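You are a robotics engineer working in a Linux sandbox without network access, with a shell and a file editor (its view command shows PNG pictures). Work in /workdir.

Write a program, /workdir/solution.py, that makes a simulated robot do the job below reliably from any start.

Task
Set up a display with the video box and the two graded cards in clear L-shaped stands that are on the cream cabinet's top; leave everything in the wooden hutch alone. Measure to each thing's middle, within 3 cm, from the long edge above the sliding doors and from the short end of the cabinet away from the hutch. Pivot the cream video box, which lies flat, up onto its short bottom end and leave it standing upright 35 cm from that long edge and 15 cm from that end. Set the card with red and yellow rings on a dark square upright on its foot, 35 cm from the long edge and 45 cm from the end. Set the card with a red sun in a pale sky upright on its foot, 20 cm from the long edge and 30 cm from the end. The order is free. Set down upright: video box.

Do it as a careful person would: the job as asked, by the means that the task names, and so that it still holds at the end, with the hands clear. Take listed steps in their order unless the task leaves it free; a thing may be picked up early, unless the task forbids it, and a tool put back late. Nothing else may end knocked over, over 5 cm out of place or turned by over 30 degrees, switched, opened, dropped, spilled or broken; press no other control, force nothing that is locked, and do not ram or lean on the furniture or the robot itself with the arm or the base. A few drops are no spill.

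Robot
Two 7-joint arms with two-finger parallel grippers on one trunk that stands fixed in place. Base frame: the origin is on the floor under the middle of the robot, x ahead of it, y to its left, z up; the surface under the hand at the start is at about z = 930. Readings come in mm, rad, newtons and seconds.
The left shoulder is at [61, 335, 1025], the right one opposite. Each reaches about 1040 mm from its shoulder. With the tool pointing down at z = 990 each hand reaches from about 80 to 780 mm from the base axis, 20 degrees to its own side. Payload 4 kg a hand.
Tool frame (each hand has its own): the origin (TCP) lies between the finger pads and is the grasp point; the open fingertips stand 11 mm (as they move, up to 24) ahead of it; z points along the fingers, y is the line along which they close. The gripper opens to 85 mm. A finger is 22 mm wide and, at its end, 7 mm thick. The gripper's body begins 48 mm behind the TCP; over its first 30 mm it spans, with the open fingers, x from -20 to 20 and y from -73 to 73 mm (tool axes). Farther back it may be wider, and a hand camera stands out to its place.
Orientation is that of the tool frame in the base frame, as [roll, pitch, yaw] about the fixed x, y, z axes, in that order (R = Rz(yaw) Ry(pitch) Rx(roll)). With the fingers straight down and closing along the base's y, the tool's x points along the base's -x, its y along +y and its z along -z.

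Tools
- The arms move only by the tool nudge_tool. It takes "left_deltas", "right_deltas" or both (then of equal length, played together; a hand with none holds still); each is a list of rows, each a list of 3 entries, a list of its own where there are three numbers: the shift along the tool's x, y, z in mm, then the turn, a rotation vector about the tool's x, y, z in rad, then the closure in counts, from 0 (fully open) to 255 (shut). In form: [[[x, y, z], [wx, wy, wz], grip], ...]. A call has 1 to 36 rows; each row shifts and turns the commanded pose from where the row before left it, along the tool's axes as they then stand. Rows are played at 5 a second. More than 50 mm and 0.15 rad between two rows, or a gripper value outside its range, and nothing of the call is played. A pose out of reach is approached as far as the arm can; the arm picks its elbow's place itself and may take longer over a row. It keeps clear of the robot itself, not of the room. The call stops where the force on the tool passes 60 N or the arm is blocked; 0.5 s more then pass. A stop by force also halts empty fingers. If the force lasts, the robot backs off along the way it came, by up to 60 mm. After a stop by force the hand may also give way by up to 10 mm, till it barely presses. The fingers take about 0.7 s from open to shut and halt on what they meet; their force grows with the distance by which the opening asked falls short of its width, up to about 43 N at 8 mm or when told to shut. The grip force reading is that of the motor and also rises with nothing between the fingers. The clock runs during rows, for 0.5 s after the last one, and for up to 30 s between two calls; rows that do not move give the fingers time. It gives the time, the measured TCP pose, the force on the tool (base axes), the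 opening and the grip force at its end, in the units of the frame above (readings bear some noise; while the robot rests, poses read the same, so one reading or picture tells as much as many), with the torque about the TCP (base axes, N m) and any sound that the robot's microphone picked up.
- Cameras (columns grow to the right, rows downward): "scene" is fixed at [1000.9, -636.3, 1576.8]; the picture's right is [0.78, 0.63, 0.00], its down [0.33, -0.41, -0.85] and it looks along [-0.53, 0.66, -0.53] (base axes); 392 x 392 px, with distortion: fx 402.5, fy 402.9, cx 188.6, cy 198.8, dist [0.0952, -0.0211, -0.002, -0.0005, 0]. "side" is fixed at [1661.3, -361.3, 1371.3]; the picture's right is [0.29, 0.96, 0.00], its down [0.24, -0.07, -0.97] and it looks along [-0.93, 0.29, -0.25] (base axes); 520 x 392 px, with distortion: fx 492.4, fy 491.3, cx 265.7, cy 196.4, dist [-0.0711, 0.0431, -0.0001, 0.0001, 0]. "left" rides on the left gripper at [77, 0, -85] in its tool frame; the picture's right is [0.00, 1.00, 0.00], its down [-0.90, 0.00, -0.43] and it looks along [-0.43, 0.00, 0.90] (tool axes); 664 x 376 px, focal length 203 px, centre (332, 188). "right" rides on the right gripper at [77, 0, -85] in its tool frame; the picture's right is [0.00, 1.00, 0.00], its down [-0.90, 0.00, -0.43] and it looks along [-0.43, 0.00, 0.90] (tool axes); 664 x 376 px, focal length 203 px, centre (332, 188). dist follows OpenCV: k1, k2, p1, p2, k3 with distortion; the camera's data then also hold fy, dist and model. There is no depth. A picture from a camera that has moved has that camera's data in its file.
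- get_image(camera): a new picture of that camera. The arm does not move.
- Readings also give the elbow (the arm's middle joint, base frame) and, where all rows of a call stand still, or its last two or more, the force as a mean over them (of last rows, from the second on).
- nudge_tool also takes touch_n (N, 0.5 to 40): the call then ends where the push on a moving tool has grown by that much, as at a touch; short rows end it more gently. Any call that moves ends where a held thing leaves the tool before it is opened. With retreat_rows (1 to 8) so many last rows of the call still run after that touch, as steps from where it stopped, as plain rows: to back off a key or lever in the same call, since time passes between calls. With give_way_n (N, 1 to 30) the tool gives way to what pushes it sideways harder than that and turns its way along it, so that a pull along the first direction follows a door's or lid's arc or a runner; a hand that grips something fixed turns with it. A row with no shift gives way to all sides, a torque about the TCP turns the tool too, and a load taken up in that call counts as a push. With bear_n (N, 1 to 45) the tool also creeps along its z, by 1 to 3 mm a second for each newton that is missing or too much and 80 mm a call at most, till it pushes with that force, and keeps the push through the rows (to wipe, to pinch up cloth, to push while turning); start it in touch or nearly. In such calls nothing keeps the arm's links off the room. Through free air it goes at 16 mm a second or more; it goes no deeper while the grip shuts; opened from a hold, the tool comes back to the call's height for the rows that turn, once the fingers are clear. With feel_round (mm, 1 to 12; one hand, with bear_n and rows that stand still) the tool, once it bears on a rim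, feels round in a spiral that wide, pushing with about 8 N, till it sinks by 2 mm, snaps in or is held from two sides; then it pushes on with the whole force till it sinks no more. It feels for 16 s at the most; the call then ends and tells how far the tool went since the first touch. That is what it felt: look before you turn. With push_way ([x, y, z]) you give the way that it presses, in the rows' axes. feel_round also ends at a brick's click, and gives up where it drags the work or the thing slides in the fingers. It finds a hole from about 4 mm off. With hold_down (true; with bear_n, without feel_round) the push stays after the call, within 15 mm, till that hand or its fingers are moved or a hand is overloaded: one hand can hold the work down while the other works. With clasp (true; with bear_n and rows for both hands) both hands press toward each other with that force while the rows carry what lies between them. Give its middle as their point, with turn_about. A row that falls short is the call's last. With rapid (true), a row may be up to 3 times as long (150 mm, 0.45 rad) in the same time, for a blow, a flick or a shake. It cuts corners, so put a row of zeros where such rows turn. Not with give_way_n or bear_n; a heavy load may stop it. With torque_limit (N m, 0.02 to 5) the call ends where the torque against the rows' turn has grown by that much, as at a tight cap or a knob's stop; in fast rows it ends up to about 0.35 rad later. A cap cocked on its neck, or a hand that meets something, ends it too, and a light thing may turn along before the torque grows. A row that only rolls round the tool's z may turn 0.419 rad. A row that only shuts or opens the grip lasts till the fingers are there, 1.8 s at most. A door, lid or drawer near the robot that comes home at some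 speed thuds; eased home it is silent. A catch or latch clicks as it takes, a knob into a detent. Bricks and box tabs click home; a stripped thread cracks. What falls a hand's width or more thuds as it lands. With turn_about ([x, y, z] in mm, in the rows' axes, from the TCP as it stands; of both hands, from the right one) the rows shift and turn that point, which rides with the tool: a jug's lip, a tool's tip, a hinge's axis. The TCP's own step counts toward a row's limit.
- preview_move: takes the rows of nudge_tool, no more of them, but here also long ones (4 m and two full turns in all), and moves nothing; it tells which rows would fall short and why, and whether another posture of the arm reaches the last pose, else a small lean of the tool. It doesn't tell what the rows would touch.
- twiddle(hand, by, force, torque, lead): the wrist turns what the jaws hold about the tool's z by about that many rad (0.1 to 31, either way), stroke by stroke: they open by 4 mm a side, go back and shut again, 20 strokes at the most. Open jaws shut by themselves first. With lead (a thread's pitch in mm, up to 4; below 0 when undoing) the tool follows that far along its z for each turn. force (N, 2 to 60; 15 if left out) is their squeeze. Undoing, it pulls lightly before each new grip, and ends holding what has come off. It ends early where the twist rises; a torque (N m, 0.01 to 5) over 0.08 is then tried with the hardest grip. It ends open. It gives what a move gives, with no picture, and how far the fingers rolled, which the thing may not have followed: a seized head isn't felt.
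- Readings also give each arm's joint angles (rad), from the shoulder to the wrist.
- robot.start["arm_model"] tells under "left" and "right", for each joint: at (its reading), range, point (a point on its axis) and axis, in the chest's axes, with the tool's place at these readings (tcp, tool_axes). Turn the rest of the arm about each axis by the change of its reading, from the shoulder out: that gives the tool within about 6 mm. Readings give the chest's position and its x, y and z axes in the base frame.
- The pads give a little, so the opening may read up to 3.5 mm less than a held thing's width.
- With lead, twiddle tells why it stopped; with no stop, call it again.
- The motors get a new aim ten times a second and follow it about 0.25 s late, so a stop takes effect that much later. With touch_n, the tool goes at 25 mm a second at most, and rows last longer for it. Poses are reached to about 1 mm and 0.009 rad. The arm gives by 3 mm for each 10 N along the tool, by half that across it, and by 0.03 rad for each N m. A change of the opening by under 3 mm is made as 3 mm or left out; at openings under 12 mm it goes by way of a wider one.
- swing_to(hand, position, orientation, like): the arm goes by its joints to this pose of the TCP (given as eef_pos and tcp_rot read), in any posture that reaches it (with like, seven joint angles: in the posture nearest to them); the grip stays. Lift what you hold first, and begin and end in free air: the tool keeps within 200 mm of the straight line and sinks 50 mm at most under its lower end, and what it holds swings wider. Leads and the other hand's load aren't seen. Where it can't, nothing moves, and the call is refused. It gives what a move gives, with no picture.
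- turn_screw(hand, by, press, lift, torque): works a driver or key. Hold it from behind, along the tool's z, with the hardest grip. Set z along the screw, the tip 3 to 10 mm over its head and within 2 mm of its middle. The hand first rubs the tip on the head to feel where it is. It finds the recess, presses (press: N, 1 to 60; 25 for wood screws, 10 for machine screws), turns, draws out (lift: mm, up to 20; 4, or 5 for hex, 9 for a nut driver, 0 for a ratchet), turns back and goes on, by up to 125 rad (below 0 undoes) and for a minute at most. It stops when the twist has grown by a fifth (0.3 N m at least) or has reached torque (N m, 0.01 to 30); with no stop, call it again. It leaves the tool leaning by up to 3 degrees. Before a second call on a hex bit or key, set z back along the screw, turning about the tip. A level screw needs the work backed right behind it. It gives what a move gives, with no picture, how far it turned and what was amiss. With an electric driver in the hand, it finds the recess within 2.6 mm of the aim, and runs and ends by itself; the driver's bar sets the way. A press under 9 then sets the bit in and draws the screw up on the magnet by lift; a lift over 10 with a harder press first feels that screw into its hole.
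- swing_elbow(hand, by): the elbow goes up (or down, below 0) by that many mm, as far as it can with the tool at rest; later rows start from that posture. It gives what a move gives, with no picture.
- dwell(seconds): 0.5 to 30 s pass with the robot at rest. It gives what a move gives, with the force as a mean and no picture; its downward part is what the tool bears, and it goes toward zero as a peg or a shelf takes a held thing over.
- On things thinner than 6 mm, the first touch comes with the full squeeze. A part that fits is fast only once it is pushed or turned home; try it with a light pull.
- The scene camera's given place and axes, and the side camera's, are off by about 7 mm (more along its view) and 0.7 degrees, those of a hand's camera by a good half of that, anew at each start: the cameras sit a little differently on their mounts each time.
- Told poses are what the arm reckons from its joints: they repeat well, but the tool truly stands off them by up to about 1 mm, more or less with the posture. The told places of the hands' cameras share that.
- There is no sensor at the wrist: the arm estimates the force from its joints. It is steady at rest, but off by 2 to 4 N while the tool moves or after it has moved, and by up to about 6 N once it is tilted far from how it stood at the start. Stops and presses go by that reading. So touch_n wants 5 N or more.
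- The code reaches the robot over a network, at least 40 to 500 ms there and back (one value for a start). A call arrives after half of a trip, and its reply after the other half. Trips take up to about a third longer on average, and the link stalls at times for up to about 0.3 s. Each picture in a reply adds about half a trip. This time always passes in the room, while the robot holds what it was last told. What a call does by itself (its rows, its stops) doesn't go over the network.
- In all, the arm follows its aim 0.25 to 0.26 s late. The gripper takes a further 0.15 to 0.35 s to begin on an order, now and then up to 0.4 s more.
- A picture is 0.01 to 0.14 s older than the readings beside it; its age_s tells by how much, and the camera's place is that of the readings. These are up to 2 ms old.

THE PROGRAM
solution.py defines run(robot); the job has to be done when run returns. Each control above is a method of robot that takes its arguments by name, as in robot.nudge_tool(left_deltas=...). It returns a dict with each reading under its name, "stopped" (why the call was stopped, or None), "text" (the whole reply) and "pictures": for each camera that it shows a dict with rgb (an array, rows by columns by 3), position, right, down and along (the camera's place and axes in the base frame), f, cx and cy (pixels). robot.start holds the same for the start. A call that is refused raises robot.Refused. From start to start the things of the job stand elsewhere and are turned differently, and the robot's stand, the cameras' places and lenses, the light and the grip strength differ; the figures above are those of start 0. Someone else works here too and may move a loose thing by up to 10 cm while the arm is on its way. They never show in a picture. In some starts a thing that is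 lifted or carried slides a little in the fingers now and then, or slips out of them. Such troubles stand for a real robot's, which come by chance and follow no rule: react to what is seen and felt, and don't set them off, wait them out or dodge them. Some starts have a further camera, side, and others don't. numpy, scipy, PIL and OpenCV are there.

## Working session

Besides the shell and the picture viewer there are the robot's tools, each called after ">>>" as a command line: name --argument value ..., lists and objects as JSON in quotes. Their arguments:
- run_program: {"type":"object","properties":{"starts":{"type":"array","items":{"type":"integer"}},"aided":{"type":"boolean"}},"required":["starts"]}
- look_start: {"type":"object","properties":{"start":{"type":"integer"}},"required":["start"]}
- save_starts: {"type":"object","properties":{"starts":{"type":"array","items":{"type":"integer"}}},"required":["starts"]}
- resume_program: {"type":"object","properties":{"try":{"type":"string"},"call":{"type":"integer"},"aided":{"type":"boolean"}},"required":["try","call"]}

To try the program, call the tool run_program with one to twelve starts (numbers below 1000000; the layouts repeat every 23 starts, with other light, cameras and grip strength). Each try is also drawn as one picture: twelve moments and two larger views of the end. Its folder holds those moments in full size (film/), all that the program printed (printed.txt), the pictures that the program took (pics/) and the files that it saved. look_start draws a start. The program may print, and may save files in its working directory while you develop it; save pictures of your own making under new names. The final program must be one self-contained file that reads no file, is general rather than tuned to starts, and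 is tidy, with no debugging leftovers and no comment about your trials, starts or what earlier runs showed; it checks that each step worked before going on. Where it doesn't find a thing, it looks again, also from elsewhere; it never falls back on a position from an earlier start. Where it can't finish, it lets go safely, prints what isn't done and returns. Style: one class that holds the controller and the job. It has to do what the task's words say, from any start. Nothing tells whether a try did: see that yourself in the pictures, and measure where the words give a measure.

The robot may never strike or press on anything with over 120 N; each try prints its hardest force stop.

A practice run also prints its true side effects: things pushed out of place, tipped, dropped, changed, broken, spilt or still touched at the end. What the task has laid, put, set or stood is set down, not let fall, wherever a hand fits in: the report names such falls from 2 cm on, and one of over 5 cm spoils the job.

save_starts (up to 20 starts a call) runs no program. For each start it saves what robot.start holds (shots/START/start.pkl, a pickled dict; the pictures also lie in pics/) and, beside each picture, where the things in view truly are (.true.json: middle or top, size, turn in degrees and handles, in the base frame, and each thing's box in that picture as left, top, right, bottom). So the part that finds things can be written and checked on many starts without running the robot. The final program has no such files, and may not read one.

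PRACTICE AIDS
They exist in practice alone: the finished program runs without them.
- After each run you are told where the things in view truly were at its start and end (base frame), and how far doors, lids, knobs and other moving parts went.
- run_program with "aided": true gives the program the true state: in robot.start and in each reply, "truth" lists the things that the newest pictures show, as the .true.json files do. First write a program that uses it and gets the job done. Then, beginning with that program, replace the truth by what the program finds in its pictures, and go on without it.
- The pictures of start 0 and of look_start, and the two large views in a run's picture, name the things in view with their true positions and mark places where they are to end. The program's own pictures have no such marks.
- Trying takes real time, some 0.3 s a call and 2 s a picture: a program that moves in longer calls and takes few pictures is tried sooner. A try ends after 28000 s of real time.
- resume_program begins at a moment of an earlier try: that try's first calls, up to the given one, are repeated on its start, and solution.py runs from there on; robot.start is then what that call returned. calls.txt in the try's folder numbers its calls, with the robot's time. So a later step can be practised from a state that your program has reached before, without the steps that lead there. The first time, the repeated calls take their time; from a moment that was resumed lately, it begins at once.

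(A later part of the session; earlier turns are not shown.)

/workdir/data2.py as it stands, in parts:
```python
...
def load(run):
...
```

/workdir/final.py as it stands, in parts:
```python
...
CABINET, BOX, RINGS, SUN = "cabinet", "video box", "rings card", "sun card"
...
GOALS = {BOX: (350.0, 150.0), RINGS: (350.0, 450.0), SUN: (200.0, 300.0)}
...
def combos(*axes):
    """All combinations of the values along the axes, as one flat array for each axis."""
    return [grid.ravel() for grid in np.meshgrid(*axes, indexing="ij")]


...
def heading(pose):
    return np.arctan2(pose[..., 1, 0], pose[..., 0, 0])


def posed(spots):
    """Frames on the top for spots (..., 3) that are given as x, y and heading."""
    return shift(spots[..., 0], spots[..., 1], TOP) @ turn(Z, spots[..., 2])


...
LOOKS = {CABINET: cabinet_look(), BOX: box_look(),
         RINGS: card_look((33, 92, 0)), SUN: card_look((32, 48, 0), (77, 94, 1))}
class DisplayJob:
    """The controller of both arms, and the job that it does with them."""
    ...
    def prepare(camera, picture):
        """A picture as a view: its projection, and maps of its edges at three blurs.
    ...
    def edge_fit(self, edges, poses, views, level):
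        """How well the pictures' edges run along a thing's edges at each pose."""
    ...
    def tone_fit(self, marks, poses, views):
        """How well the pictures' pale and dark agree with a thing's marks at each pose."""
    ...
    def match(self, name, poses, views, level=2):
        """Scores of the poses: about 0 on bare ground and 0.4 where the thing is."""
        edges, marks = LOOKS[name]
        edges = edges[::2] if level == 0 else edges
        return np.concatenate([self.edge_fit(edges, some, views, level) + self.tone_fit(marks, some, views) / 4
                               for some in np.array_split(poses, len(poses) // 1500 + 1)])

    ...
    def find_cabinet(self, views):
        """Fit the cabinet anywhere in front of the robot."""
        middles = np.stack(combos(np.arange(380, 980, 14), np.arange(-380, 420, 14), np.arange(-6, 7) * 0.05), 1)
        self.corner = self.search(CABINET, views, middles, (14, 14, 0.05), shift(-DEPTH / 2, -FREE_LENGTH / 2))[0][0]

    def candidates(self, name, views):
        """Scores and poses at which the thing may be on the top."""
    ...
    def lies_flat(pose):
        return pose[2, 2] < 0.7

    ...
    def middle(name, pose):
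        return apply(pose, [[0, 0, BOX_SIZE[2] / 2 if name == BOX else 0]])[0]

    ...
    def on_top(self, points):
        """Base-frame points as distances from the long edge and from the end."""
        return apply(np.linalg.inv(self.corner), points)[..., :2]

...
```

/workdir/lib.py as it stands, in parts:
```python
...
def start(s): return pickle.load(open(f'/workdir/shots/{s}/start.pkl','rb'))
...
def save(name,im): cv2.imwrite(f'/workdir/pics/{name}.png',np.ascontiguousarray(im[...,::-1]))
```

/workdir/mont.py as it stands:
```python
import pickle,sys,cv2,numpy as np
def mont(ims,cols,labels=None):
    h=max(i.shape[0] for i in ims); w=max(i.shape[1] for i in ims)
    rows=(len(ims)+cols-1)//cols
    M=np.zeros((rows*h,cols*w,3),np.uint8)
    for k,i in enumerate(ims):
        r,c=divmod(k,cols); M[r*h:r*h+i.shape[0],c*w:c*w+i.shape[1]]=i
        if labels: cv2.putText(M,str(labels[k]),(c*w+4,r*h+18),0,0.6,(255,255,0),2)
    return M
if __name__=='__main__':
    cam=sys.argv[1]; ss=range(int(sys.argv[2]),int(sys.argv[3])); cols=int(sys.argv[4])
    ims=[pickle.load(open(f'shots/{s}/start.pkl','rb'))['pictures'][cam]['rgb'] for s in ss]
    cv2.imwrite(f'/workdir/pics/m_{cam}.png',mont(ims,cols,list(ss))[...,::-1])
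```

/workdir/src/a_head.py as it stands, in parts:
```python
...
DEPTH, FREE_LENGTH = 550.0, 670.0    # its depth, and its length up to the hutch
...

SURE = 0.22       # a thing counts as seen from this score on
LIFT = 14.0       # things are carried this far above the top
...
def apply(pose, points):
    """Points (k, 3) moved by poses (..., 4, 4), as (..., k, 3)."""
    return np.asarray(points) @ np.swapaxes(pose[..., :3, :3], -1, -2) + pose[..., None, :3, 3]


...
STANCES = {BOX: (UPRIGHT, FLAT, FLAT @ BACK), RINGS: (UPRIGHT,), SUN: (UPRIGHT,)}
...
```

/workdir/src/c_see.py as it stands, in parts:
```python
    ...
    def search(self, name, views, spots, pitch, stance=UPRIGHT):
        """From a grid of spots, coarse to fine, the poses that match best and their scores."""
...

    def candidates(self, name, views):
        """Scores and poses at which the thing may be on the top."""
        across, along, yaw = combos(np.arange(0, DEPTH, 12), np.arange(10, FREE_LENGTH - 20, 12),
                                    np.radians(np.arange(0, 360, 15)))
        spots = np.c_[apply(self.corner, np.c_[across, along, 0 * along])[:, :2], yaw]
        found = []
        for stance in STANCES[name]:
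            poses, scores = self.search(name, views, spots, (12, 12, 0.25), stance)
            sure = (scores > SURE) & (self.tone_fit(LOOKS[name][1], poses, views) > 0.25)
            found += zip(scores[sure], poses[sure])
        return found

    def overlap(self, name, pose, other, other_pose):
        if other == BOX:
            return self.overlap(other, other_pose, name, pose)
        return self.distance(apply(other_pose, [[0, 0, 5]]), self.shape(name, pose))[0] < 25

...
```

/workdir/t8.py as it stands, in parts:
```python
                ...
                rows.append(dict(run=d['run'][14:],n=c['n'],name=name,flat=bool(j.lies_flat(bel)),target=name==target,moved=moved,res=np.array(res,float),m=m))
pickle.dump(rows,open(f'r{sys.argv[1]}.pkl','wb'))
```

```bash
cd /workdir && cat src/z_dev.py t12.py data2.py build.sh lib.py; ls runs runs/012_start6
```

```text
# ======================= development layer (never part of the final file)
import pickle, time, traceback
WATCH = ("video box", "graded trading card", "trinket box", "cream cabinet top")
TRACE = open("trace.txt", "w")
EXTRA = False


def note(*a):
    print(*a, file=TRACE, flush=True)


class Spy:
    def __init__(self, robot):
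        self._r, self.start, self.Refused = robot, robot.start, robot.Refused
        self.log, self.tag, self.job, self.n = [], "", None, 0
        self.log.append(dict(call="start", n=0, tag="start", pics=robot.start.get("pictures"), clock=0,
                             truth=[t for t in robot.start.get("truth") or [] if t["name"] in WATCH]))

    def __getattr__(self, name):
        f = getattr(self._r, name)

        def call(**kw):
            self.n += 1
            try:
                r = f(**kw)
            except self.Refused as e:
                note("   refused", name, str(e)[:200])
                raise
            j = self.job
            self.log.append(dict(call=name, n=self.n, tag=self.tag, kw=kw, pics=r.get("pictures"), clock=r.get("clock"),
                                 truth=[t for t in r.get("truth") or [] if t["name"] in WATCH],
                                 state={k: v for k, v in r.items() if k not in ("pictures", "truth", "arm_model")},
                                 things=dict(j.things) if j else None, corner=j.corner if j else None,
                                 clutter=j.clutter if j else None))
            if r.get("stopped"):
                note("   STOP", self.n, name, r["stopped"][:80], self.tag[-40:])
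            return r
        return call


def traced(name):
    f = getattr(DisplayJob, name)

    def g(self, *a, **k):
        spy = self.robot
        old = spy.tag
        spy.tag = (old + "/" + name + ":" + ",".join(x if isinstance(x, str) else x["name"] for x in a if isinstance(x, (str, dict))))
        t0 = time.time()
        if name == "confirm" and EXTRA:
            for cam in ("scene", "side"):
                if cam in spy.start["pictures"]:
                    spy.get_image(camera=cam)
        r = f(self, *a, **k)
        spy.tag = old
        s = self.state
        hand = next((x for x in a if isinstance(x, str) and x in HANDS), None)
        if a and isinstance(a[0], dict):
            hand, a = a[0]["hand"], (a[0]["hand"], a[0]["name"])
        extra = ""
        if hand:
            extra = f" p={s[hand + '_eef_pos']} F={s[hand + '_contact_force']} w={self.width(hand)} g={s[hand + '_finger_force']}"
        if isinstance(r, dict):
            res = f"{r.get('hand')} cost {r.get('cost', 0):.2f}"
        elif name == "whereabouts":
            res = f"{r[0]:.2f} / {r[1]:.2f} at {self.middle(a[0], r[2])[:2].round()}"
        else:
            res = str(r)[:80]
        if name == "aim" and r:
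            return r
        note(f"[{s['clock']:.0f}s #{spy.n}] {'  ' * old.count('/')}{name} {[x for x in a if isinstance(x, str)]} -> {res}{extra} ({time.time() - t0:.0f}s)")
        if name == "survey" or (name == "confirm" and not r):
            note("        corner", self.corner[:2, 3].round(1), np.degrees(heading(self.corner)).round(1),
                 {n: (self.middle(n, p).round().tolist(), round(float(np.degrees(heading(p)))), "flat" * bool(self.lies_flat(p)))
                  for n, p in self.things.items()}, [(b[0][:2, 3].round().tolist(), (2 * b[1][:2]).round().tolist()) for b in self.clutter])
            tr = {}
            for e in spy.log[-8:]:
                tr.update({(t["name"][:5], tuple(t["centre"])): (t["yaw"], t.get("tilt")) for t in e["truth"] if "centre" in t})
            if tr:
                note("        truth ", tr)
        return r
    setattr(DisplayJob, name, g)


for _n in ("survey", "confirm", "whereabouts", "carry", "pivot", "take", "take_afresh", "plan_room", "set_down", "let_go", "plan_carry", "plan_pivot",
           "plan_push", "push", "find_cabinet", "aim"):
    if hasattr(DisplayJob, _n):
        traced(_n)


def run(robot):
    spy = Spy(robot)
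    try:
        spy.job = DisplayJob(spy)
        spy.job.work()
    finally:
        pickle.dump(spy.log, open("log.pkl", "wb"))
exec(open('final.py').read())
import pickle,sys,time
from lib import start
class R: pass
r=R(); r.start=start(0); j=DisplayJob(r)
def err(name,pose,t):
    return f"{np.linalg.norm(j.middle(name,pose)[:2]-t['centre'][:2]):.0f}mm,{np.degrees(wrap(heading(pose)-np.radians(t['yaw']))):.0f}d"+("F" if j.lies_flat(pose) else "")
D=[d for f in sys.argv[2:] for d in pickle.load(open(f,'rb'))]
for d in D[int(sys.argv[1])::2]:
    for s in d['surveys'][:1]+d['surveys'][-1:]:
        V=[j.prepare(c,p) for c,p in zip(s['cams'],s['pics'])]; T=s['truth']
        j.find_cabinet(V); true=shift(*d['corner'],TOP)
        ge=max(np.linalg.norm(j.goal(n)-apply(true,[[*GOALS[n],0]])[0,:2]) for n in GOALS)
        out=f"{d['run'][14:]} cab {(j.corner[:2,3]-d['corner']).round().astype(int)} {np.degrees(heading(j.corner)):.1f} goal {ge:.0f} "
        j.things=j.find_things(V)
        for n,t in zip((BOX,RINGS,SUN),[T['box']]+T['cards']):
            out+=f"| "+(f"{j.match(n,j.things[n][None],V)[0]:.2f} {err(n,j.things[n],t)} " if n in j.things else 'NONE ')
        print(out,flush=True)
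"""Collect confirm picture sets with truth from aided runs."""
import pickle,sys,numpy as np
def load(run):
    L=pickle.load(open(run+'/log.pkl','rb'))
    st={'box':None,'cards':[]}; out={'run':run,'confirms':[],'surveys':[],'start':L[0]['pics']}; cur=None; sv=None; state={}
    for e in L:
        state.update({k:v for k,v in e.get('state',{}).items() if 'joint' in k})
        for t in e['truth']:
            if t['name']=='video box': st['box']=t
            if t['name']=='trinket box': out['trinket']=t
            if t['name']=='cream cabinet top': out['corner']=(t['top'][0]-275,t['top'][1]-280)
        cs=[t for t in e['truth'] if 'card' in t['name']]
        if len(cs)==2: st['cards']=cs if st['cards'] else sorted(cs,key=lambda t:t['centre'][0])
        elif cs and st['cards']:
            k=int(np.argmin([np.linalg.norm(np.subtract(c['centre'],cs[0]['centre'])) for c in st['cards']]))
            st['cards']=[cs[0] if i==k else c for i,c in enumerate(st['cards'])]
        if e['call']=='get_image' and 'confirm' in e['tag']:
            cam=e['kw']['camera']
            if cur is None or cam in cur['pics']: cur={'pics':{},'n':e['n'],'tag':e['tag']}; out['confirms'].append(cur)
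            cur['pics'][cam]=e['pics'][cam]; cur.update(truth=dict(st),things=e['things'],corner=e['corner'],state=dict(state))
        else: cur=None
        if 'survey' in e['tag']:
            if sv is None: sv={'pics':[],'cams':[],'n':e['n']}; out['surveys'].append(sv)
            if e['call']=='get_image':
                cam=e['kw']['camera']; sv['pics'].append(e['pics'][cam]); sv['cams'].append(cam); sv['truth']=dict(st)
        else: sv=None
    return out
D=[load(r) for r in sys.argv[2:]]
for d in D: print(d['run'],len(d['surveys']),len(d['confirms']),d['corner'],d.get('trinket',{}).get('centre'),list(d['start']))
pickle.dump(D,open(sys.argv[1],'wb'))
#!/bin/bash
cd /workdir
cat src/a_head.py src/b_motion.py src/c_see.py src/d_plan.py src/e_job.py > final.py
if [ "$1" = final ]; then cp final.py solution.py; else cat final.py src/z_dev.py > solution.py; fi
[ "$1" = extra ] && sed -i 's/^EXTRA = False/EXTRA = True/' solution.py
python -m py_compile solution.py && wc -l solution.py
import numpy as np, cv2, pickle, json
from mont import mont
def project(p,P):
    P=np.asarray(P,float); d=P-p['position']
    z=d@p['along']; x=d@p['right']/z; y=d@p['down']/z
    if 'dist' in p:
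        k1,k2,p1,p2,k3=p['dist']; r2=x*x+y*y; f=1+k1*r2+k2*r2*r2+k3*r2**3
        x,y=x*f+2*p1*x*y+p2*(r2+2*x*x),y*f+p1*(r2+2*y*y)+2*p2*x*y
    return np.stack([p['cx']+p['f']*x,p['cy']+p.get('fy',p['f'])*y],-1)
def ray(p,uv):
    uv=np.asarray(uv,float); x=(uv[...,0]-p['cx'])/p['f']; y=(uv[...,1]-p['cy'])/p.get('fy',p['f'])
    if 'dist' in p:
        K=np.array([[p['f'],0,p['cx']],[0,p['fy'],p['cy']],[0,0,1]])
        q=cv2.undistortPoints(uv.reshape(-1,1,2),K,p['dist']).reshape(uv.shape); x,y=q[...,0],q[...,1]
    return x[...,None]*p['right']+y[...,None]*p['down']+p['along']
def onz(p,uv,z):
    d=ray(p,uv); return p['position']+d*((z-p['position'][2])/d[...,2])[...,None]
def rect(p,o,a,b,ra,rb,s=1.0):
    A,B=np.meshgrid(np.arange(ra[0],ra[1],1/s),np.arange(rb[0],rb[1],1/s))
    P=np.asarray(o,float)+A[...,None]*np.asarray(a,float)+B[...,None]*np.asarray(b,float)
    uv=project(p,P).astype(np.float32)-0.5
    uv[((P-p['position'])@p['along'])<1]=-9
    return cv2.remap(p['rgb'],uv[...,0],uv[...,1],cv2.INTER_CUBIC)
def start(s): return pickle.load(open(f'/workdir/shots/{s}/start.pkl','rb'))
def truth(s):
    seen={}
    for c in ['scene','side','left','right']:
        try: t=json.load(open(f'/workdir/shots/{s}/pics/000_{c}.true.json'))
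        except FileNotFoundError: continue
        for th in t['things']: seen[(th['name'],tuple(th.get('centre',th.get('top'))))]=th
    return list(seen.values())
def save(name,im): cv2.imwrite(f'/workdir/pics/{name}.png',np.ascontiguousarray(im[...,::-1]))
runs:
003_start0
004_start19
005_start6
006_start6
007_start6
008_start0
009_start0
010_start1
010_start10
010_start11
010_start12
010_start2
010_start3
010_start4
010_start5
010_start6
010_start7
010_start8
010_start9
011_start10
011_start13
011_start14
011_start15
011_start16
011_start17
011_start18
011_start7
012_start13
012_start29
012_start3
012_start6

runs/012_start6:
calls.txt
film
film.png
log.pkl
pics
printed.txt
solution.py
trace.txt
```

```bash
cd /workdir && cat > t13.py <<'E'
exec(open('final.py').read())
import pickle,sys,time
from lib import start, save, project
from mont import mont
class R: pass
r=R(); r.start=start(0); j=DisplayJob(r)
D=pickle.load(open('d3.pkl','rb'))
d=[d for d in D if d['run'].endswith('start6')][0]
s=d['surveys'][-1]
V=[j.prepare(c,p) for c,p in zip(s['cams'],s['pics'])]; T=s['truth']
j.find_cabinet(V)
print(j.corner[:2,3],T)
for n in GOALS:
    for sc,p in sorted(j.candidates(n,V),key=lambda x:-x[0]):
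        print(n,round(sc,2),j.middle(n,p).round(),round(np.degrees(heading(p))),j.lies_flat(p),j.tone_fit(LOOKS[n][1],p[None],V).round(2))
t=T['box']
sp=np.array([*t['centre'][:2],np.radians(t['yaw'])])
for fl in (0,np.pi):
    sp2=sp+[0,0,fl]
    near=sp2+np.stack(combos(np.arange(-12,13,3),np.arange(-12,13,3),np.arange(-3,4)*.05),1)
    for lev in (0,1,2):
        sc=j.match(BOX,posed(near),V,lev); print(fl,lev,sc.max().round(2),(near[sc.argmax()]-sp2).round(2), j.tone_fit(LOOKS[BOX][1],posed(near[sc.argmax()])[None],V))
ims=[p['rgb'] for p in s['pics']]
im=np.vstack([np.hstack(ims[i:i+2]) for i in range(0,8,2)])
save('fail6',im)
E
export OMP_NUM_THREADS=1 OPENBLAS_NUM_THREADS=1; python t13.py
```

```text
[ 399.  -247.4] {'box': {'name': 'video box', 'centre': [750.0, -94.0, 1025.0], 'size': [105.0, 26.0, 190.0], 'yaw': -12.0, 'tilt': 0, 'foot_top_z': [930.0, 1120.0]}, 'cards': [{'name': 'graded trading card', 'centre': [748.0, 204.0, 999.0], 'size': [80.0, 70.0, 137.0], 'yaw': -142.0, 'tilt': 0, 'foot_top_z': [930.0, 1067.0]}, {'name': 'graded trading card', 'centre': [611.0, 59.0, 999.0], 'size': [80.0, 70.0, 137.0], 'yaw': -160.0, 'tilt': 0, 'foot_top_z': [930.0, 1067.0]}]}
video box 0.3 [ 394.  342. 1025.] -115 False [0.71]
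video box 0.28 [ 752.  -93. 1025.] -2 False [0.69]
video box 0.23 [ 421.  381. 1025.] -116 False [0.67]
video box 0.23 [ 770.  -88. 1025.] 6 False [0.62]
rings card 0.35 [748. 205. 930.] -142 False [0.6]
rings card 0.29 [609.  59. 930.] -160 False [0.32]
sun card 0.4 [609.  58. 930.] -159 False [0.78]
sun card 0.24 [615.  57. 930.] 41 False [0.69]
0 0 0.27 [0.   3.   0.15] [0.71147335]
0 1 0.25 [ 3.   -6.    0.05] [0.4984989]
0 2 0.3 [ 3.   -6.    0.05] [0.4984989]
3.141592653589793 0 0.06 [ 0. -6.  0.] [-0.20793942]
3.141592653589793 1 0.05 [ 3. -9.  0.] [-0.19830446]
3.141592653589793 2 0.1 [ 3. -9.  0.] [-0.19830446]
```

View /workdir/pics/fail6.png

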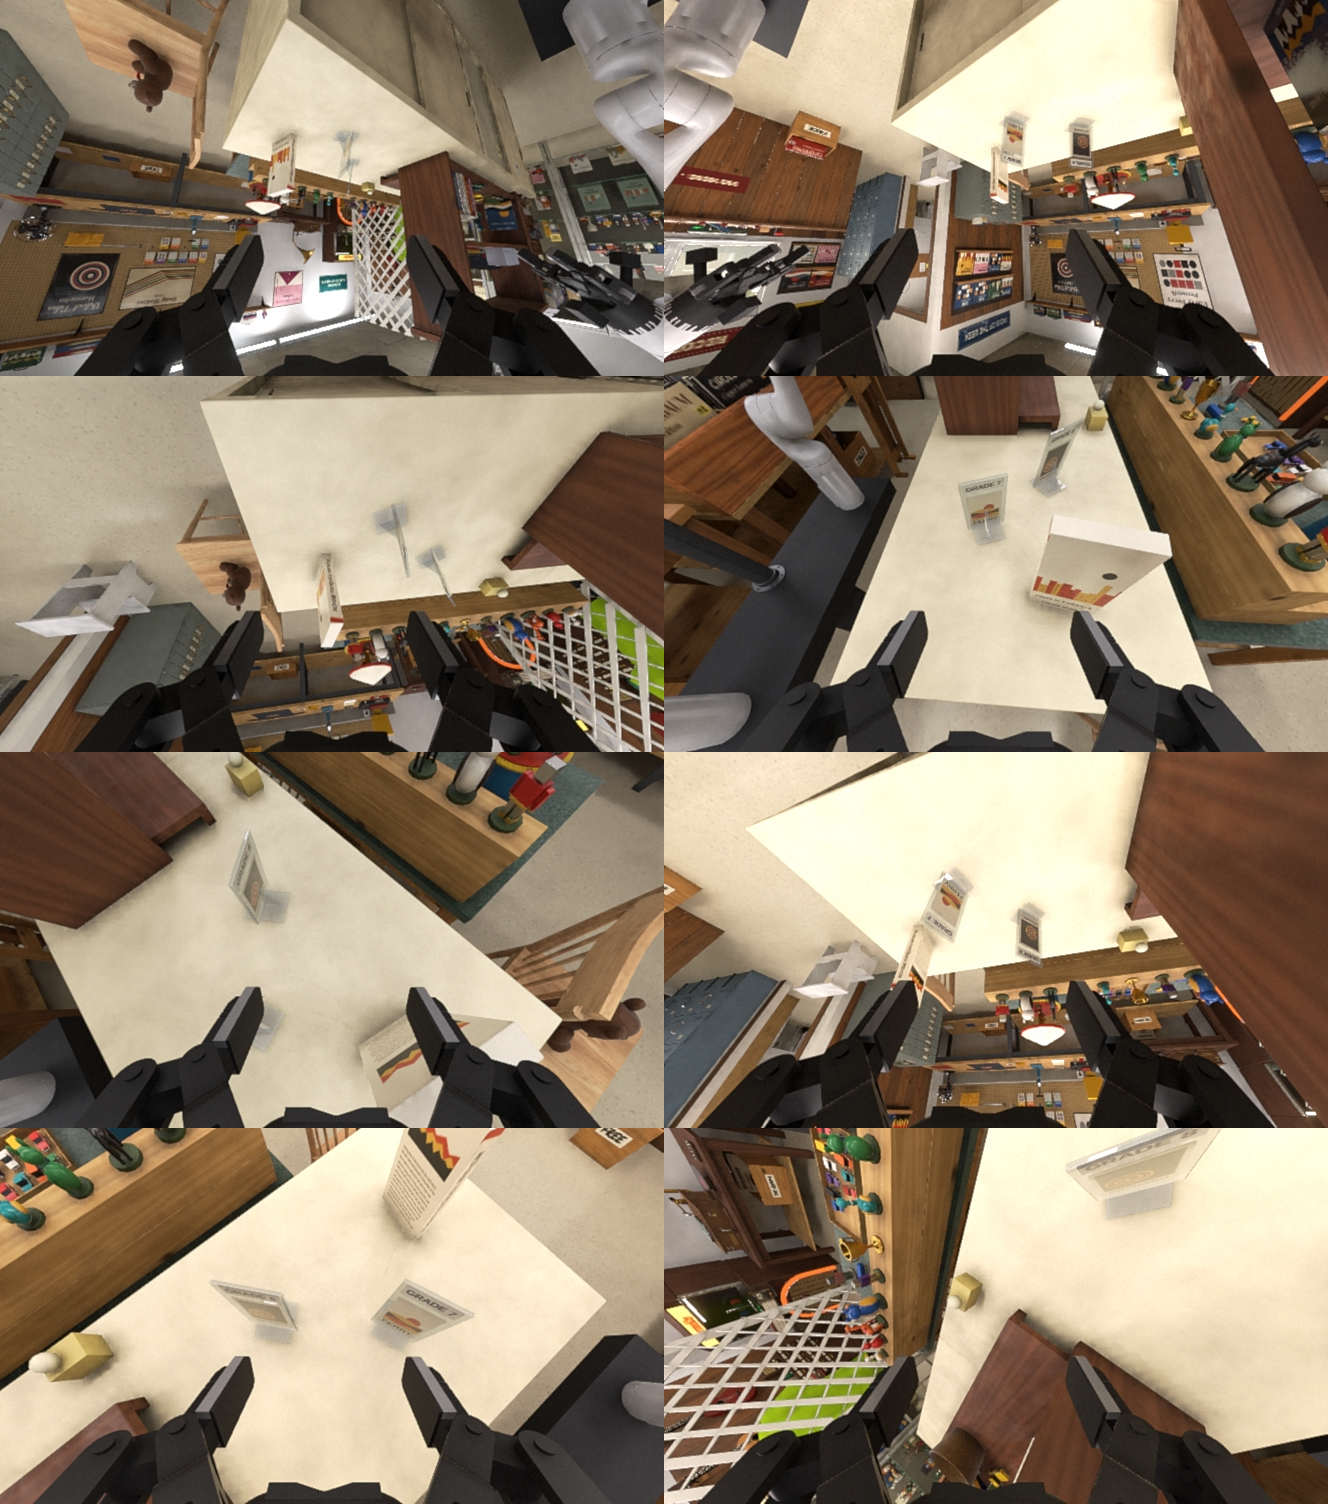

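```bash
cd /workdir && cat > t14.py <<'E'
exec(open('final.py').read())
import pickle,sys,time
from lib import start
class R: pass
r=R(); r.start=start(0); j=DisplayJob(r)
SURE=0.12
D=[d for f in sys.argv[2:] for d in pickle.load(open(f,'rb'))]
out=[]
for d in D[int(sys.argv[1])::2]:
    for s in d['surveys'][:1]+d['surveys'][-1:]:
        V=[j.prepare(c,p) for c,p in zip(s['cams'],s['pics'])]; T=s['truth']
        j.find_cabinet(V)
        for n,t in zip((BOX,RINGS,SUN),[T['box']]+T['cards']):
            C=sorted(j.candidates(n,V),key=lambda x:-x[0])
            for sc,p in C:
                m=j.middle(n,p)
                e=np.linalg.norm(m[:2]-t['centre'][:2])
                others=[np.linalg.norm(m[:2]-o['centre'][:2]) for o in [T['box']]+T['cards'] if o is not t]
                loo=[j.match(n,p[None],V[:k]+V[k+1:])[0] for k in range(len(V))]
                each=[j.match(n,p[None],V[k:k+1])[0] for k in range(len(V))]
                out.append(dict(run=d['run'],sv=s['n'],name=n,score=sc,err=e,near_other=min(others),loo=loo,each=each,top=j.on_top(m[None])[0],flat=j.lies_flat(p),
                  edge=j.edge_fit(LOOKS[n][0],p[None],V,2)[0],tone=j.tone_fit(LOOKS[n][1],p[None],V)[0]))
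pickle.dump(out,open(f'r{sys.argv[1]}.pkl','wb'))
E
export OMP_NUM_THREADS=1 OPENBLAS_NUM_THREADS=1; time (python t14.py 0 d2.pkl d3.pkl & python t14.py 1 d2.pkl d3.pkl; wait)
cat > t15.py <<'E'
import pickle,numpy as np
O=pickle.load(open('r0.pkl','rb'))+pickle.load(open('r1.pkl','rb'))
for name in ('video box','rings card','sun card'):
    print(name)
    keys=sorted({(o['run'],o['sv']) for o in O})
    for k in keys:
        C=[o for o in O if (o['run'],o['sv'])==k and o['name']==name]
        t=[o for o in C if o['err']<15]; f=[o for o in C if o['err']>40 and o['near_other']>40]
        def s(o): return f"{o['score']:.2f} e{o['edge']:.2f} t{o['tone']:.2f} loo{min(o['loo']):.2f} med{np.median(o['each']):.2f} {o['top'].round().astype(int)}{'F' if o['flat'] else ' '}"
        print(' ',k[0][9:],k[1],'|',s(t[0]) if t else None,'|',s(f[0]) if f else None)
E
python t15.py
```

```text
video box
  start10 1 | 0.47 e0.24 t0.90 loo0.43 med0.29 [ 58 179]F | 0.24 e0.11 t0.51 loo0.21 med0.15 [124 180]F
  start10 214 | 0.42 e0.20 t0.85 loo0.34 med0.16 [360 153]  | 0.24 e0.13 t0.45 loo0.10 med0.01 [467   2] 
  start13 1 | 0.48 e0.27 t0.87 loo0.44 med0.31 [ 56 180]F | 0.25 e0.13 t0.46 loo0.22 med0.15 [126 181]F
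  start13 134 | 0.49 e0.27 t0.90 loo0.49 med0.26 [91 93]F | 0.36 e0.20 t0.63 loo0.35 med0.20 [ 0 91]F
  start14 1 | 0.53 e0.31 t0.88 loo0.51 med0.40 [ 66 180]F | 0.29 e0.19 t0.39 loo0.25 med0.14 [ -8 180]F
  start14 212 | 0.48 e0.28 t0.82 loo0.46 med0.22 [349 147]  | 0.24 e0.12 t0.47 loo0.18 med0.09 [454  35] 
  start15 1 | 0.49 e0.27 t0.89 loo0.47 med0.37 [ 58 180]F | 0.24 e0.08 t0.64 loo0.22 med0.17 [100 222]F
  start15 147 | 0.46 e0.26 t0.80 loo0.38 med0.21 [336 152]  | 0.22 e0.12 t0.40 loo0.18 med0.08 [436 165] 
  start16 1 | 0.52 e0.31 t0.88 loo0.48 med0.37 [ 62 179]F | 0.26 e0.16 t0.40 loo0.23 med0.17 [129 178]F
  start16 147 | 0.43 e0.22 t0.81 loo0.38 med0.23 [351 149]  | 0.24 e0.07 t0.66 loo0.13 med0.01 [-14 578] 
  start17 1 | 0.52 e0.30 t0.88 loo0.49 med0.38 [ 59 179]F | 0.28 e0.19 t0.37 loo0.26 med0.17 [ -6 180]F
  start17 185 | 0.49 e0.29 t0.79 loo0.41 med0.24 [340 143]  | 0.23 e0.09 t0.55 loo0.19 med0.04 [337  66] 
  start18 1 | 0.50 e0.28 t0.90 loo0.46 med0.36 [ 55 182]F | 0.25 e0.15 t0.43 loo0.22 med0.13 [122 183]F
  start18 200 | 0.43 e0.23 t0.82 loo0.36 med0.09 [349 149]  | 0.20 e0.04 t0.64 loo0.18 med0.09 [ -3 546]F
  start7 1 | 0.44 e0.23 t0.85 loo0.37 med0.15 [ 61 179]F | 0.28 e0.14 t0.54 loo0.22 med0.14 [-13 180]F
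  start7 188 | 0.49 e0.27 t0.87 loo0.46 med0.30 [349 154]  | 0.23 e0.06 t0.66 loo0.20 med0.04 [364 597] 
  start13 1 | 0.48 e0.27 t0.86 loo0.44 med0.31 [ 55 182]F | 0.24 e0.14 t0.41 loo0.21 med0.13 [115 182]F
  start13 118 | 0.42 e0.22 t0.78 loo0.37 med0.17 [360 154]  | 0.22 e0.09 t0.51 loo0.10 med0.03 [489   4] 
  start29 1 | 0.49 e0.28 t0.85 loo0.45 med0.28 [ 62 177]F | 0.27 e0.14 t0.49 loo0.25 med0.13 [-14 177]F
  start29 187 | 0.41 e0.23 t0.71 loo0.36 med0.20 [355 147]  | 0.22 e0.04 t0.73 loo0.04 med0.02 [ -6 605] 
  start3 1 | 0.41 e0.20 t0.84 loo0.37 med0.28 [ 66 165]F | 0.27 e0.13 t0.55 loo0.22 med0.17 [ -7 163]F
  start3 163 | 0.34 e0.15 t0.79 loo0.30 med0.15 [348 148]  | 0.22 e0.06 t0.62 loo0.08 med0.03 [ -9 605] 
  start6 1 | 0.44 e0.23 t0.82 loo0.40 med0.25 [ 61 181]F | 0.23 e0.07 t0.64 loo0.18 med0.07 [ -3 289]F
  start6 121 | 0.28 e0.11 t0.69 loo0.25 med0.09 [353 154]  | 0.30 e0.12 t0.71 loo0.09 med0.02 [ -5 590] 
rings card
  start10 1 | 0.39 e0.22 t0.70 loo0.37 med0.23 [281 508]  | 0.17 e0.02 t0.60 loo0.08 med0.03 [495 633] 
  start10 214 | 0.44 e0.25 t0.74 loo0.41 med0.19 [352 454]  | 0.16 e0.07 t0.33 loo0.10 med0.00 [500  29] 
  start13 1 | 0.41 e0.23 t0.74 loo0.37 med0.18 [ 93 342]  | 0.20 e0.08 t0.48 loo0.17 med0.02 [506  38] 
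  start13 134 | 0.34 e0.21 t0.54 loo0.33 med0.19 [350 452]  | 0.16 e0.06 t0.43 loo0.15 med0.01 [502  42] 
  start14 1 | 0.40 e0.22 t0.73 loo0.36 med0.22 [113 436]  | 0.17 e0.05 t0.50 loo0.15 med0.08 [520 593] 
  start14 212 | 0.39 e0.25 t0.55 loo0.34 med0.19 [344 452]  | 0.20 e0.08 t0.49 loo0.10 med0.02 [ -6 346] 
  start15 1 | 0.40 e0.23 t0.67 loo0.37 med0.25 [202 437]  | 0.20 e0.12 t0.31 loo0.17 med0.10 [497 553] 
  start15 147 | 0.41 e0.22 t0.73 loo0.38 med0.23 [349 446]  | 0.19 e0.07 t0.48 loo0.17 med0.08 [509  26] 
  start16 1 | 0.42 e0.22 t0.78 loo0.39 med0.26 [205 362]  | 0.17 e0.05 t0.49 loo0.15 med0.04 [517 617] 
  start16 147 | 0.42 e0.23 t0.76 loo0.40 med0.26 [350 447]  | 0.16 e0.02 t0.54 loo0.15 med0.11 [526 482] 
  start17 1 | 0.42 e0.26 t0.65 loo0.37 med0.21 [116 477]  | 0.19 e0.05 t0.56 loo0.17 med0.03 [510 135] 
  start17 185 | 0.42 e0.25 t0.68 loo0.39 med0.23 [346 447]  | 0.19 e0.08 t0.42 loo0.17 med0.01 [502  26] 
  start18 1 | 0.48 e0.28 t0.78 loo0.44 med0.32 [165 528]  | 0.17 e0.03 t0.55 loo0.15 med0.05 [493 646] 
  start18 200 | 0.45 e0.26 t0.73 loo0.41 med0.25 [349 449]  | 0.18 e0.04 t0.57 loo0.12 med0.05 [514 632] 
  start7 1 | 0.44 e0.25 t0.79 loo0.43 med0.28 [310 356]  | 0.16 e0.03 t0.53 loo0.15 med0.09 [516 444] 
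  start7 188 | 0.38 e0.21 t0.68 loo0.34 med0.21 [348 451]  | 0.18 e0.08 t0.44 loo0.15 med0.04 [504  34] 
  start13 1 | 0.41 e0.22 t0.74 loo0.37 med0.18 [ 92 343]  | 0.20 e0.08 t0.48 loo0.15 med0.01 [491  33] 
  start13 118 | 0.31 e0.19 t0.51 loo0.26 med0.13 [365 449]  | 0.16 e0.03 t0.48 loo0.13 med0.08 [295 654] 
  start29 1 | 0.46 e0.27 t0.74 loo0.42 med0.21 [216 462]  | 0.19 e0.09 t0.38 loo0.17 med0.09 [501  32] 
  start29 187 | 0.42 e0.26 t0.65 loo0.38 med0.22 [355 450]  | 0.16 e0.02 t0.53 loo0.09 med0.02 [495 624] 
  start3 1 | 0.41 e0.23 t0.73 loo0.38 med0.21 [ 84 419]  | 0.21 e0.09 t0.50 loo0.18 med0.06 [485 653] 
  start3 163 | 0.44 e0.28 t0.61 loo0.38 med0.25 [347 444]  | 0.17 e0.02 t0.58 loo0.15 med0.09 [517 424] 
  start6 1 | 0.43 e0.24 t0.76 loo0.39 med0.22 [220 458]  | 0.17 e0.05 t0.48 loo0.14 med0.11 [524 439] 
  start6 121 | 0.35 e0.20 t0.60 loo0.30 med0.17 [349 452]  | 0.18 e0.10 t0.33 loo0.14 med0.05 [517  35] 
sun card
  start10 1 | 0.47 e0.26 t0.85 loo0.44 med0.37 [417 330]  | 0.18 e0.03 t0.62 loo0.17 med0.04 [548 636] 
  start10 214 | 0.46 e0.25 t0.84 loo0.43 med0.20 [211 294]  | 0.18 e0.07 t0.46 loo0.09 med0.02 [433   5] 
  start13 1 | 0.29 e0.18 t0.45 loo0.28 med0.18 [466 295]  | 0.18 e0.05 t0.50 loo0.16 med0.06 [531 640] 
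  start13 134 | 0.45 e0.25 t0.82 loo0.45 med0.28 [201 304]  | 0.18 e0.05 t0.55 loo0.18 med0.05 [338 570] 
  start14 1 | 0.45 e0.28 t0.69 loo0.43 med0.28 [447 350]  | 0.20 e0.05 t0.62 loo0.19 med0.13 [553 620] 
  start14 212 | 0.44 e0.25 t0.78 loo0.40 med0.18 [200 299]  | 0.26 e0.08 t0.76 loo0.24 med0.06 [389 128] 
  start15 1 | 0.46 e0.30 t0.66 loo0.44 med0.30 [519 518]  | 0.16 e0.04 t0.50 loo0.15 med0.08 [ 19 178] 
  start15 147 | 0.41 e0.22 t0.74 loo0.40 med0.28 [204 295]  | 0.20 e0.09 t0.47 loo0.11 med0.03 [520   7] 
  start16 1 | 0.41 e0.21 t0.78 loo0.39 med0.31 [475 265]  | 0.17 e0.06 t0.42 loo0.14 med0.08 [538 611] 
  start16 147 | 0.38 e0.19 t0.73 loo0.34 med0.24 [201 303]  | 0.19 e0.02 t0.68 loo0.15 med0.02 [400 135] 
  start17 1 | 0.35 e0.23 t0.48 loo0.30 med0.17 [486 380]  | 0.21 e0.06 t0.59 loo0.03 med0.00 [ -1 334] 
  start17 185 | 0.47 e0.26 t0.84 loo0.44 med0.25 [193 297]  | 0.19 e0.05 t0.60 loo0.05 med0.00 [ -4 339] 
  start18 1 | 0.46 e0.27 t0.76 loo0.44 med0.33 [487 328]  | 0.17 e0.03 t0.53 loo0.09 med0.02 [549 642] 
  start18 200 | 0.43 e0.23 t0.77 loo0.39 med0.17 [192 303]  | 0.20 e0.06 t0.60 loo0.17 med0.05 [385 125] 
  start7 1 | 0.46 e0.26 t0.80 loo0.43 med0.31 [449 345]  | 0.21 e0.07 t0.58 loo0.06 med0.01 [ -6 373] 
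  start7 188 | 0.41 e0.22 t0.74 loo0.37 med0.19 [201 300]  | None
  start13 1 | 0.29 e0.18 t0.46 loo0.27 med0.19 [465 294]  | 0.18 e0.05 t0.54 loo0.16 med0.05 [529 634] 
  start13 118 | 0.42 e0.23 t0.78 loo0.39 med0.29 [208 303]  | 0.20 e0.04 t0.61 loo0.17 med0.09 [323 660] 
  start29 1 | 0.52 e0.31 t0.82 loo0.50 med0.41 [457 511]  | None
  start29 187 | 0.45 e0.25 t0.78 loo0.41 med0.18 [202 300]  | 0.19 e0.10 t0.36 loo0.15 med0.06 [509  31] 
  start3 1 | 0.48 e0.28 t0.82 loo0.46 med0.43 [467 521]  | 0.18 e0.04 t0.54 loo0.00 med0.00 [ -2 341] 
  start3 163 | 0.45 e0.26 t0.77 loo0.42 med0.24 [207 293]  | 0.16 e0.04 t0.50 loo0.03 med0.00 [  0 346] 
  start6 1 | 0.44 e0.24 t0.79 loo0.41 med0.32 [461 510]  | 0.17 e0.05 t0.46 loo0.12 med0.04 [263 448] 
  start6 121 | 0.40 e0.21 t0.78 loo0.36 med0.13 [210 305]  | 0.17 e0.06 t0.45 loo0.10 med0.00 [537  16] 
real	7m43.103s
user	13m53.050s
sys	0m7.923s
```

```bash
cd /workdir && python - <<'E'
p='src/c_see.py'; s=open(p).read()
old=s[s.index('    def candidates(self, name, views):'):s.index('    def overlap(self')]
new='''    def candidates(self, name, views):
        """Scores and poses at which the thing may be on the top; no score rests on one view alone."""
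        across, along, yaw = combos(np.arange(0, DEPTH, 12), np.arange(10, FREE_LENGTH - 20, 12),
                                    np.radians(np.arange(0, 360, 15)))
        spots = np.c_[apply(self.corner, np.c_[across, along, 0 * along])[:, :2], yaw]
        found = []
        for stance in STANCES[name]:
            poses = self.search(name, views, spots, (12, 12, 0.25), stance)[0]
            scores = np.min([self.match(name, poses, views[:k] + views[k + 1:]) for k in range(len(views))], 0)
            sure = (scores > SURE) & (self.tone_fit(LOOKS[name][1], poses, views) > 0.25)
            found += zip(scores[sure], poses[sure])
        return found

'''
s=s.replace(old,new); open(p,'w').write(s)
p='src/a_head.py'; s=open(p).read()
s=s.replace("SURE = 0.22       #","SURE = 0.21       #"); open(p,'w').write(s)
E
./build.sh; cat off7.py; cat off8.py; cat rep.py
```

```text
1139 solution.py
# offline: whole job with perfect execution on displaced layouts
from off6 import *
import sys
TR={1:(500,652),2:(500,751),3:(500,747),4:(500,651),5:(500,706),6:(500,723),7:(500,486),8:(500,670),9:(500,420),10:(430,580),11:(500,643),12:(500,743),13:(397,580),14:(500,523),15:(500,613),16:(421,580),17:(500,727),18:(500,741)}
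def trial(s,seed):
    j=mk(s); rng=np.random.default_rng(seed*100+s); out=[]
    if s in TR: j.clutter=[j.solid(j.corner@shift(TR[s][0]+5,TR[s][1]+12),(65,85,85))]
    for h in HANDS: j.state[h+'_joint angles']=j.rest[h]
    what=''
    while seed:
        n=[BOX,RINGS,SUN][seed%3]; a=rng.uniform(0,6.28); m=rng.uniform(50,100); old=j.things[n]
        c=shift(*j.middle(n,old)); new=shift(m*np.cos(a),m*np.sin(a))@c@turn(Z,rng.normal(0,.05))@np.linalg.inv(c)@old
        p=j.on_top(j.middle(n,new)[None])[0]
        ok=30<p[0]<520 and p[1]<600 and (j.sweeps_clear(new[None]) if n==BOX else j.footroom(n,new[:2,3])>5)
        if ok: j.things[n]=new; what=f'{n[:4]}->{p.round()}'; break
    def do(plan):
        n=plan['name']
        if not j.bring(plan['hand'],plan['hover']): out.append('NOWAY'); return False
        if 'result' in plan: j.things[n]=plan['result']; out.append(f"push{plan['hand'][0]}{plan['cost']:.1f}"); return True
        p=plan['path'][-1]@np.linalg.inv(plan['hold']); held=plan['approach'][-1]@np.linalg.inv(plan['hold'])
        sk=abs(np.degrees(wrap(heading(held)-heading(j.things[n]))))
        flat=j.lies_flat(j.things[n]); j.things[n]=posed(np.r_[p[:2,3],heading(p)])
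        out.append(f"{'piv' if flat else n[:3]}{plan['hand'][0]}{plan['cost']:.1f}"+(f'/sk{sk:.0f}' if sk>1 else '')+('' if flat or j.placed(n) else '(aside)'))
        j.state[plan['hand']+'_joint angles']=j.rest[plan['hand']]
        return True
    j.carry=j.pivot=j.push=do; t=time.time(); fails=0
    for _ in range(12):
        if not j.missing() or fails>1: break
        if not j.step(): fails+=1; out.append('-')
    print(s,seed,j.corner[:2,3].astype(int),what,' '.join(out),'FAIL' if j.missing() else '',f'{time.time()-t:.0f}s',flush=True)
if __name__=='__main__':
    part=int(sys.argv[1])
    for seed in map(int,sys.argv[2:]):
        for s in range(part,23,2): trial(s,seed)
from off7 import *
part=int(sys.argv[1])
for s,seeds in ((6,[0,2,5,8,11,14,17,20,23,26,29,32]),(3,[2,5,8,11,14,17]),(10,[5,8,11,14,17,20]),(15,[5,8,11,14]),(9,[5,8,11,14]),(16,[5,8,11,14])):
    for seed in seeds[part::2]: trial(s,seed)
"""Short report of runs: doubts, stops, failures, tilts."""
import sys,re,pickle,numpy as np
for run in sys.argv[1:]:
    T=open(run+'/trace.txt').read().split('\n'); print('==',run, 'surveys',sum('] survey' in l or ' survey [' in l for l in T))
    for i,l in enumerate(T):
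        if 'STOP' in l or 'refused' in l: print('  ',l[:170])
        elif re.search(r'confirm .*False',l):
            print('  ',l[:60],' | '.join(x.split('->')[1][:-5] for x in T[i-3:i] if 'whereabouts' in x))
        elif re.search(r'(take|let_go|aim|push|survey|plan_\w+) \[.*-> (False|None)',l): print('  ',l[:150])
```

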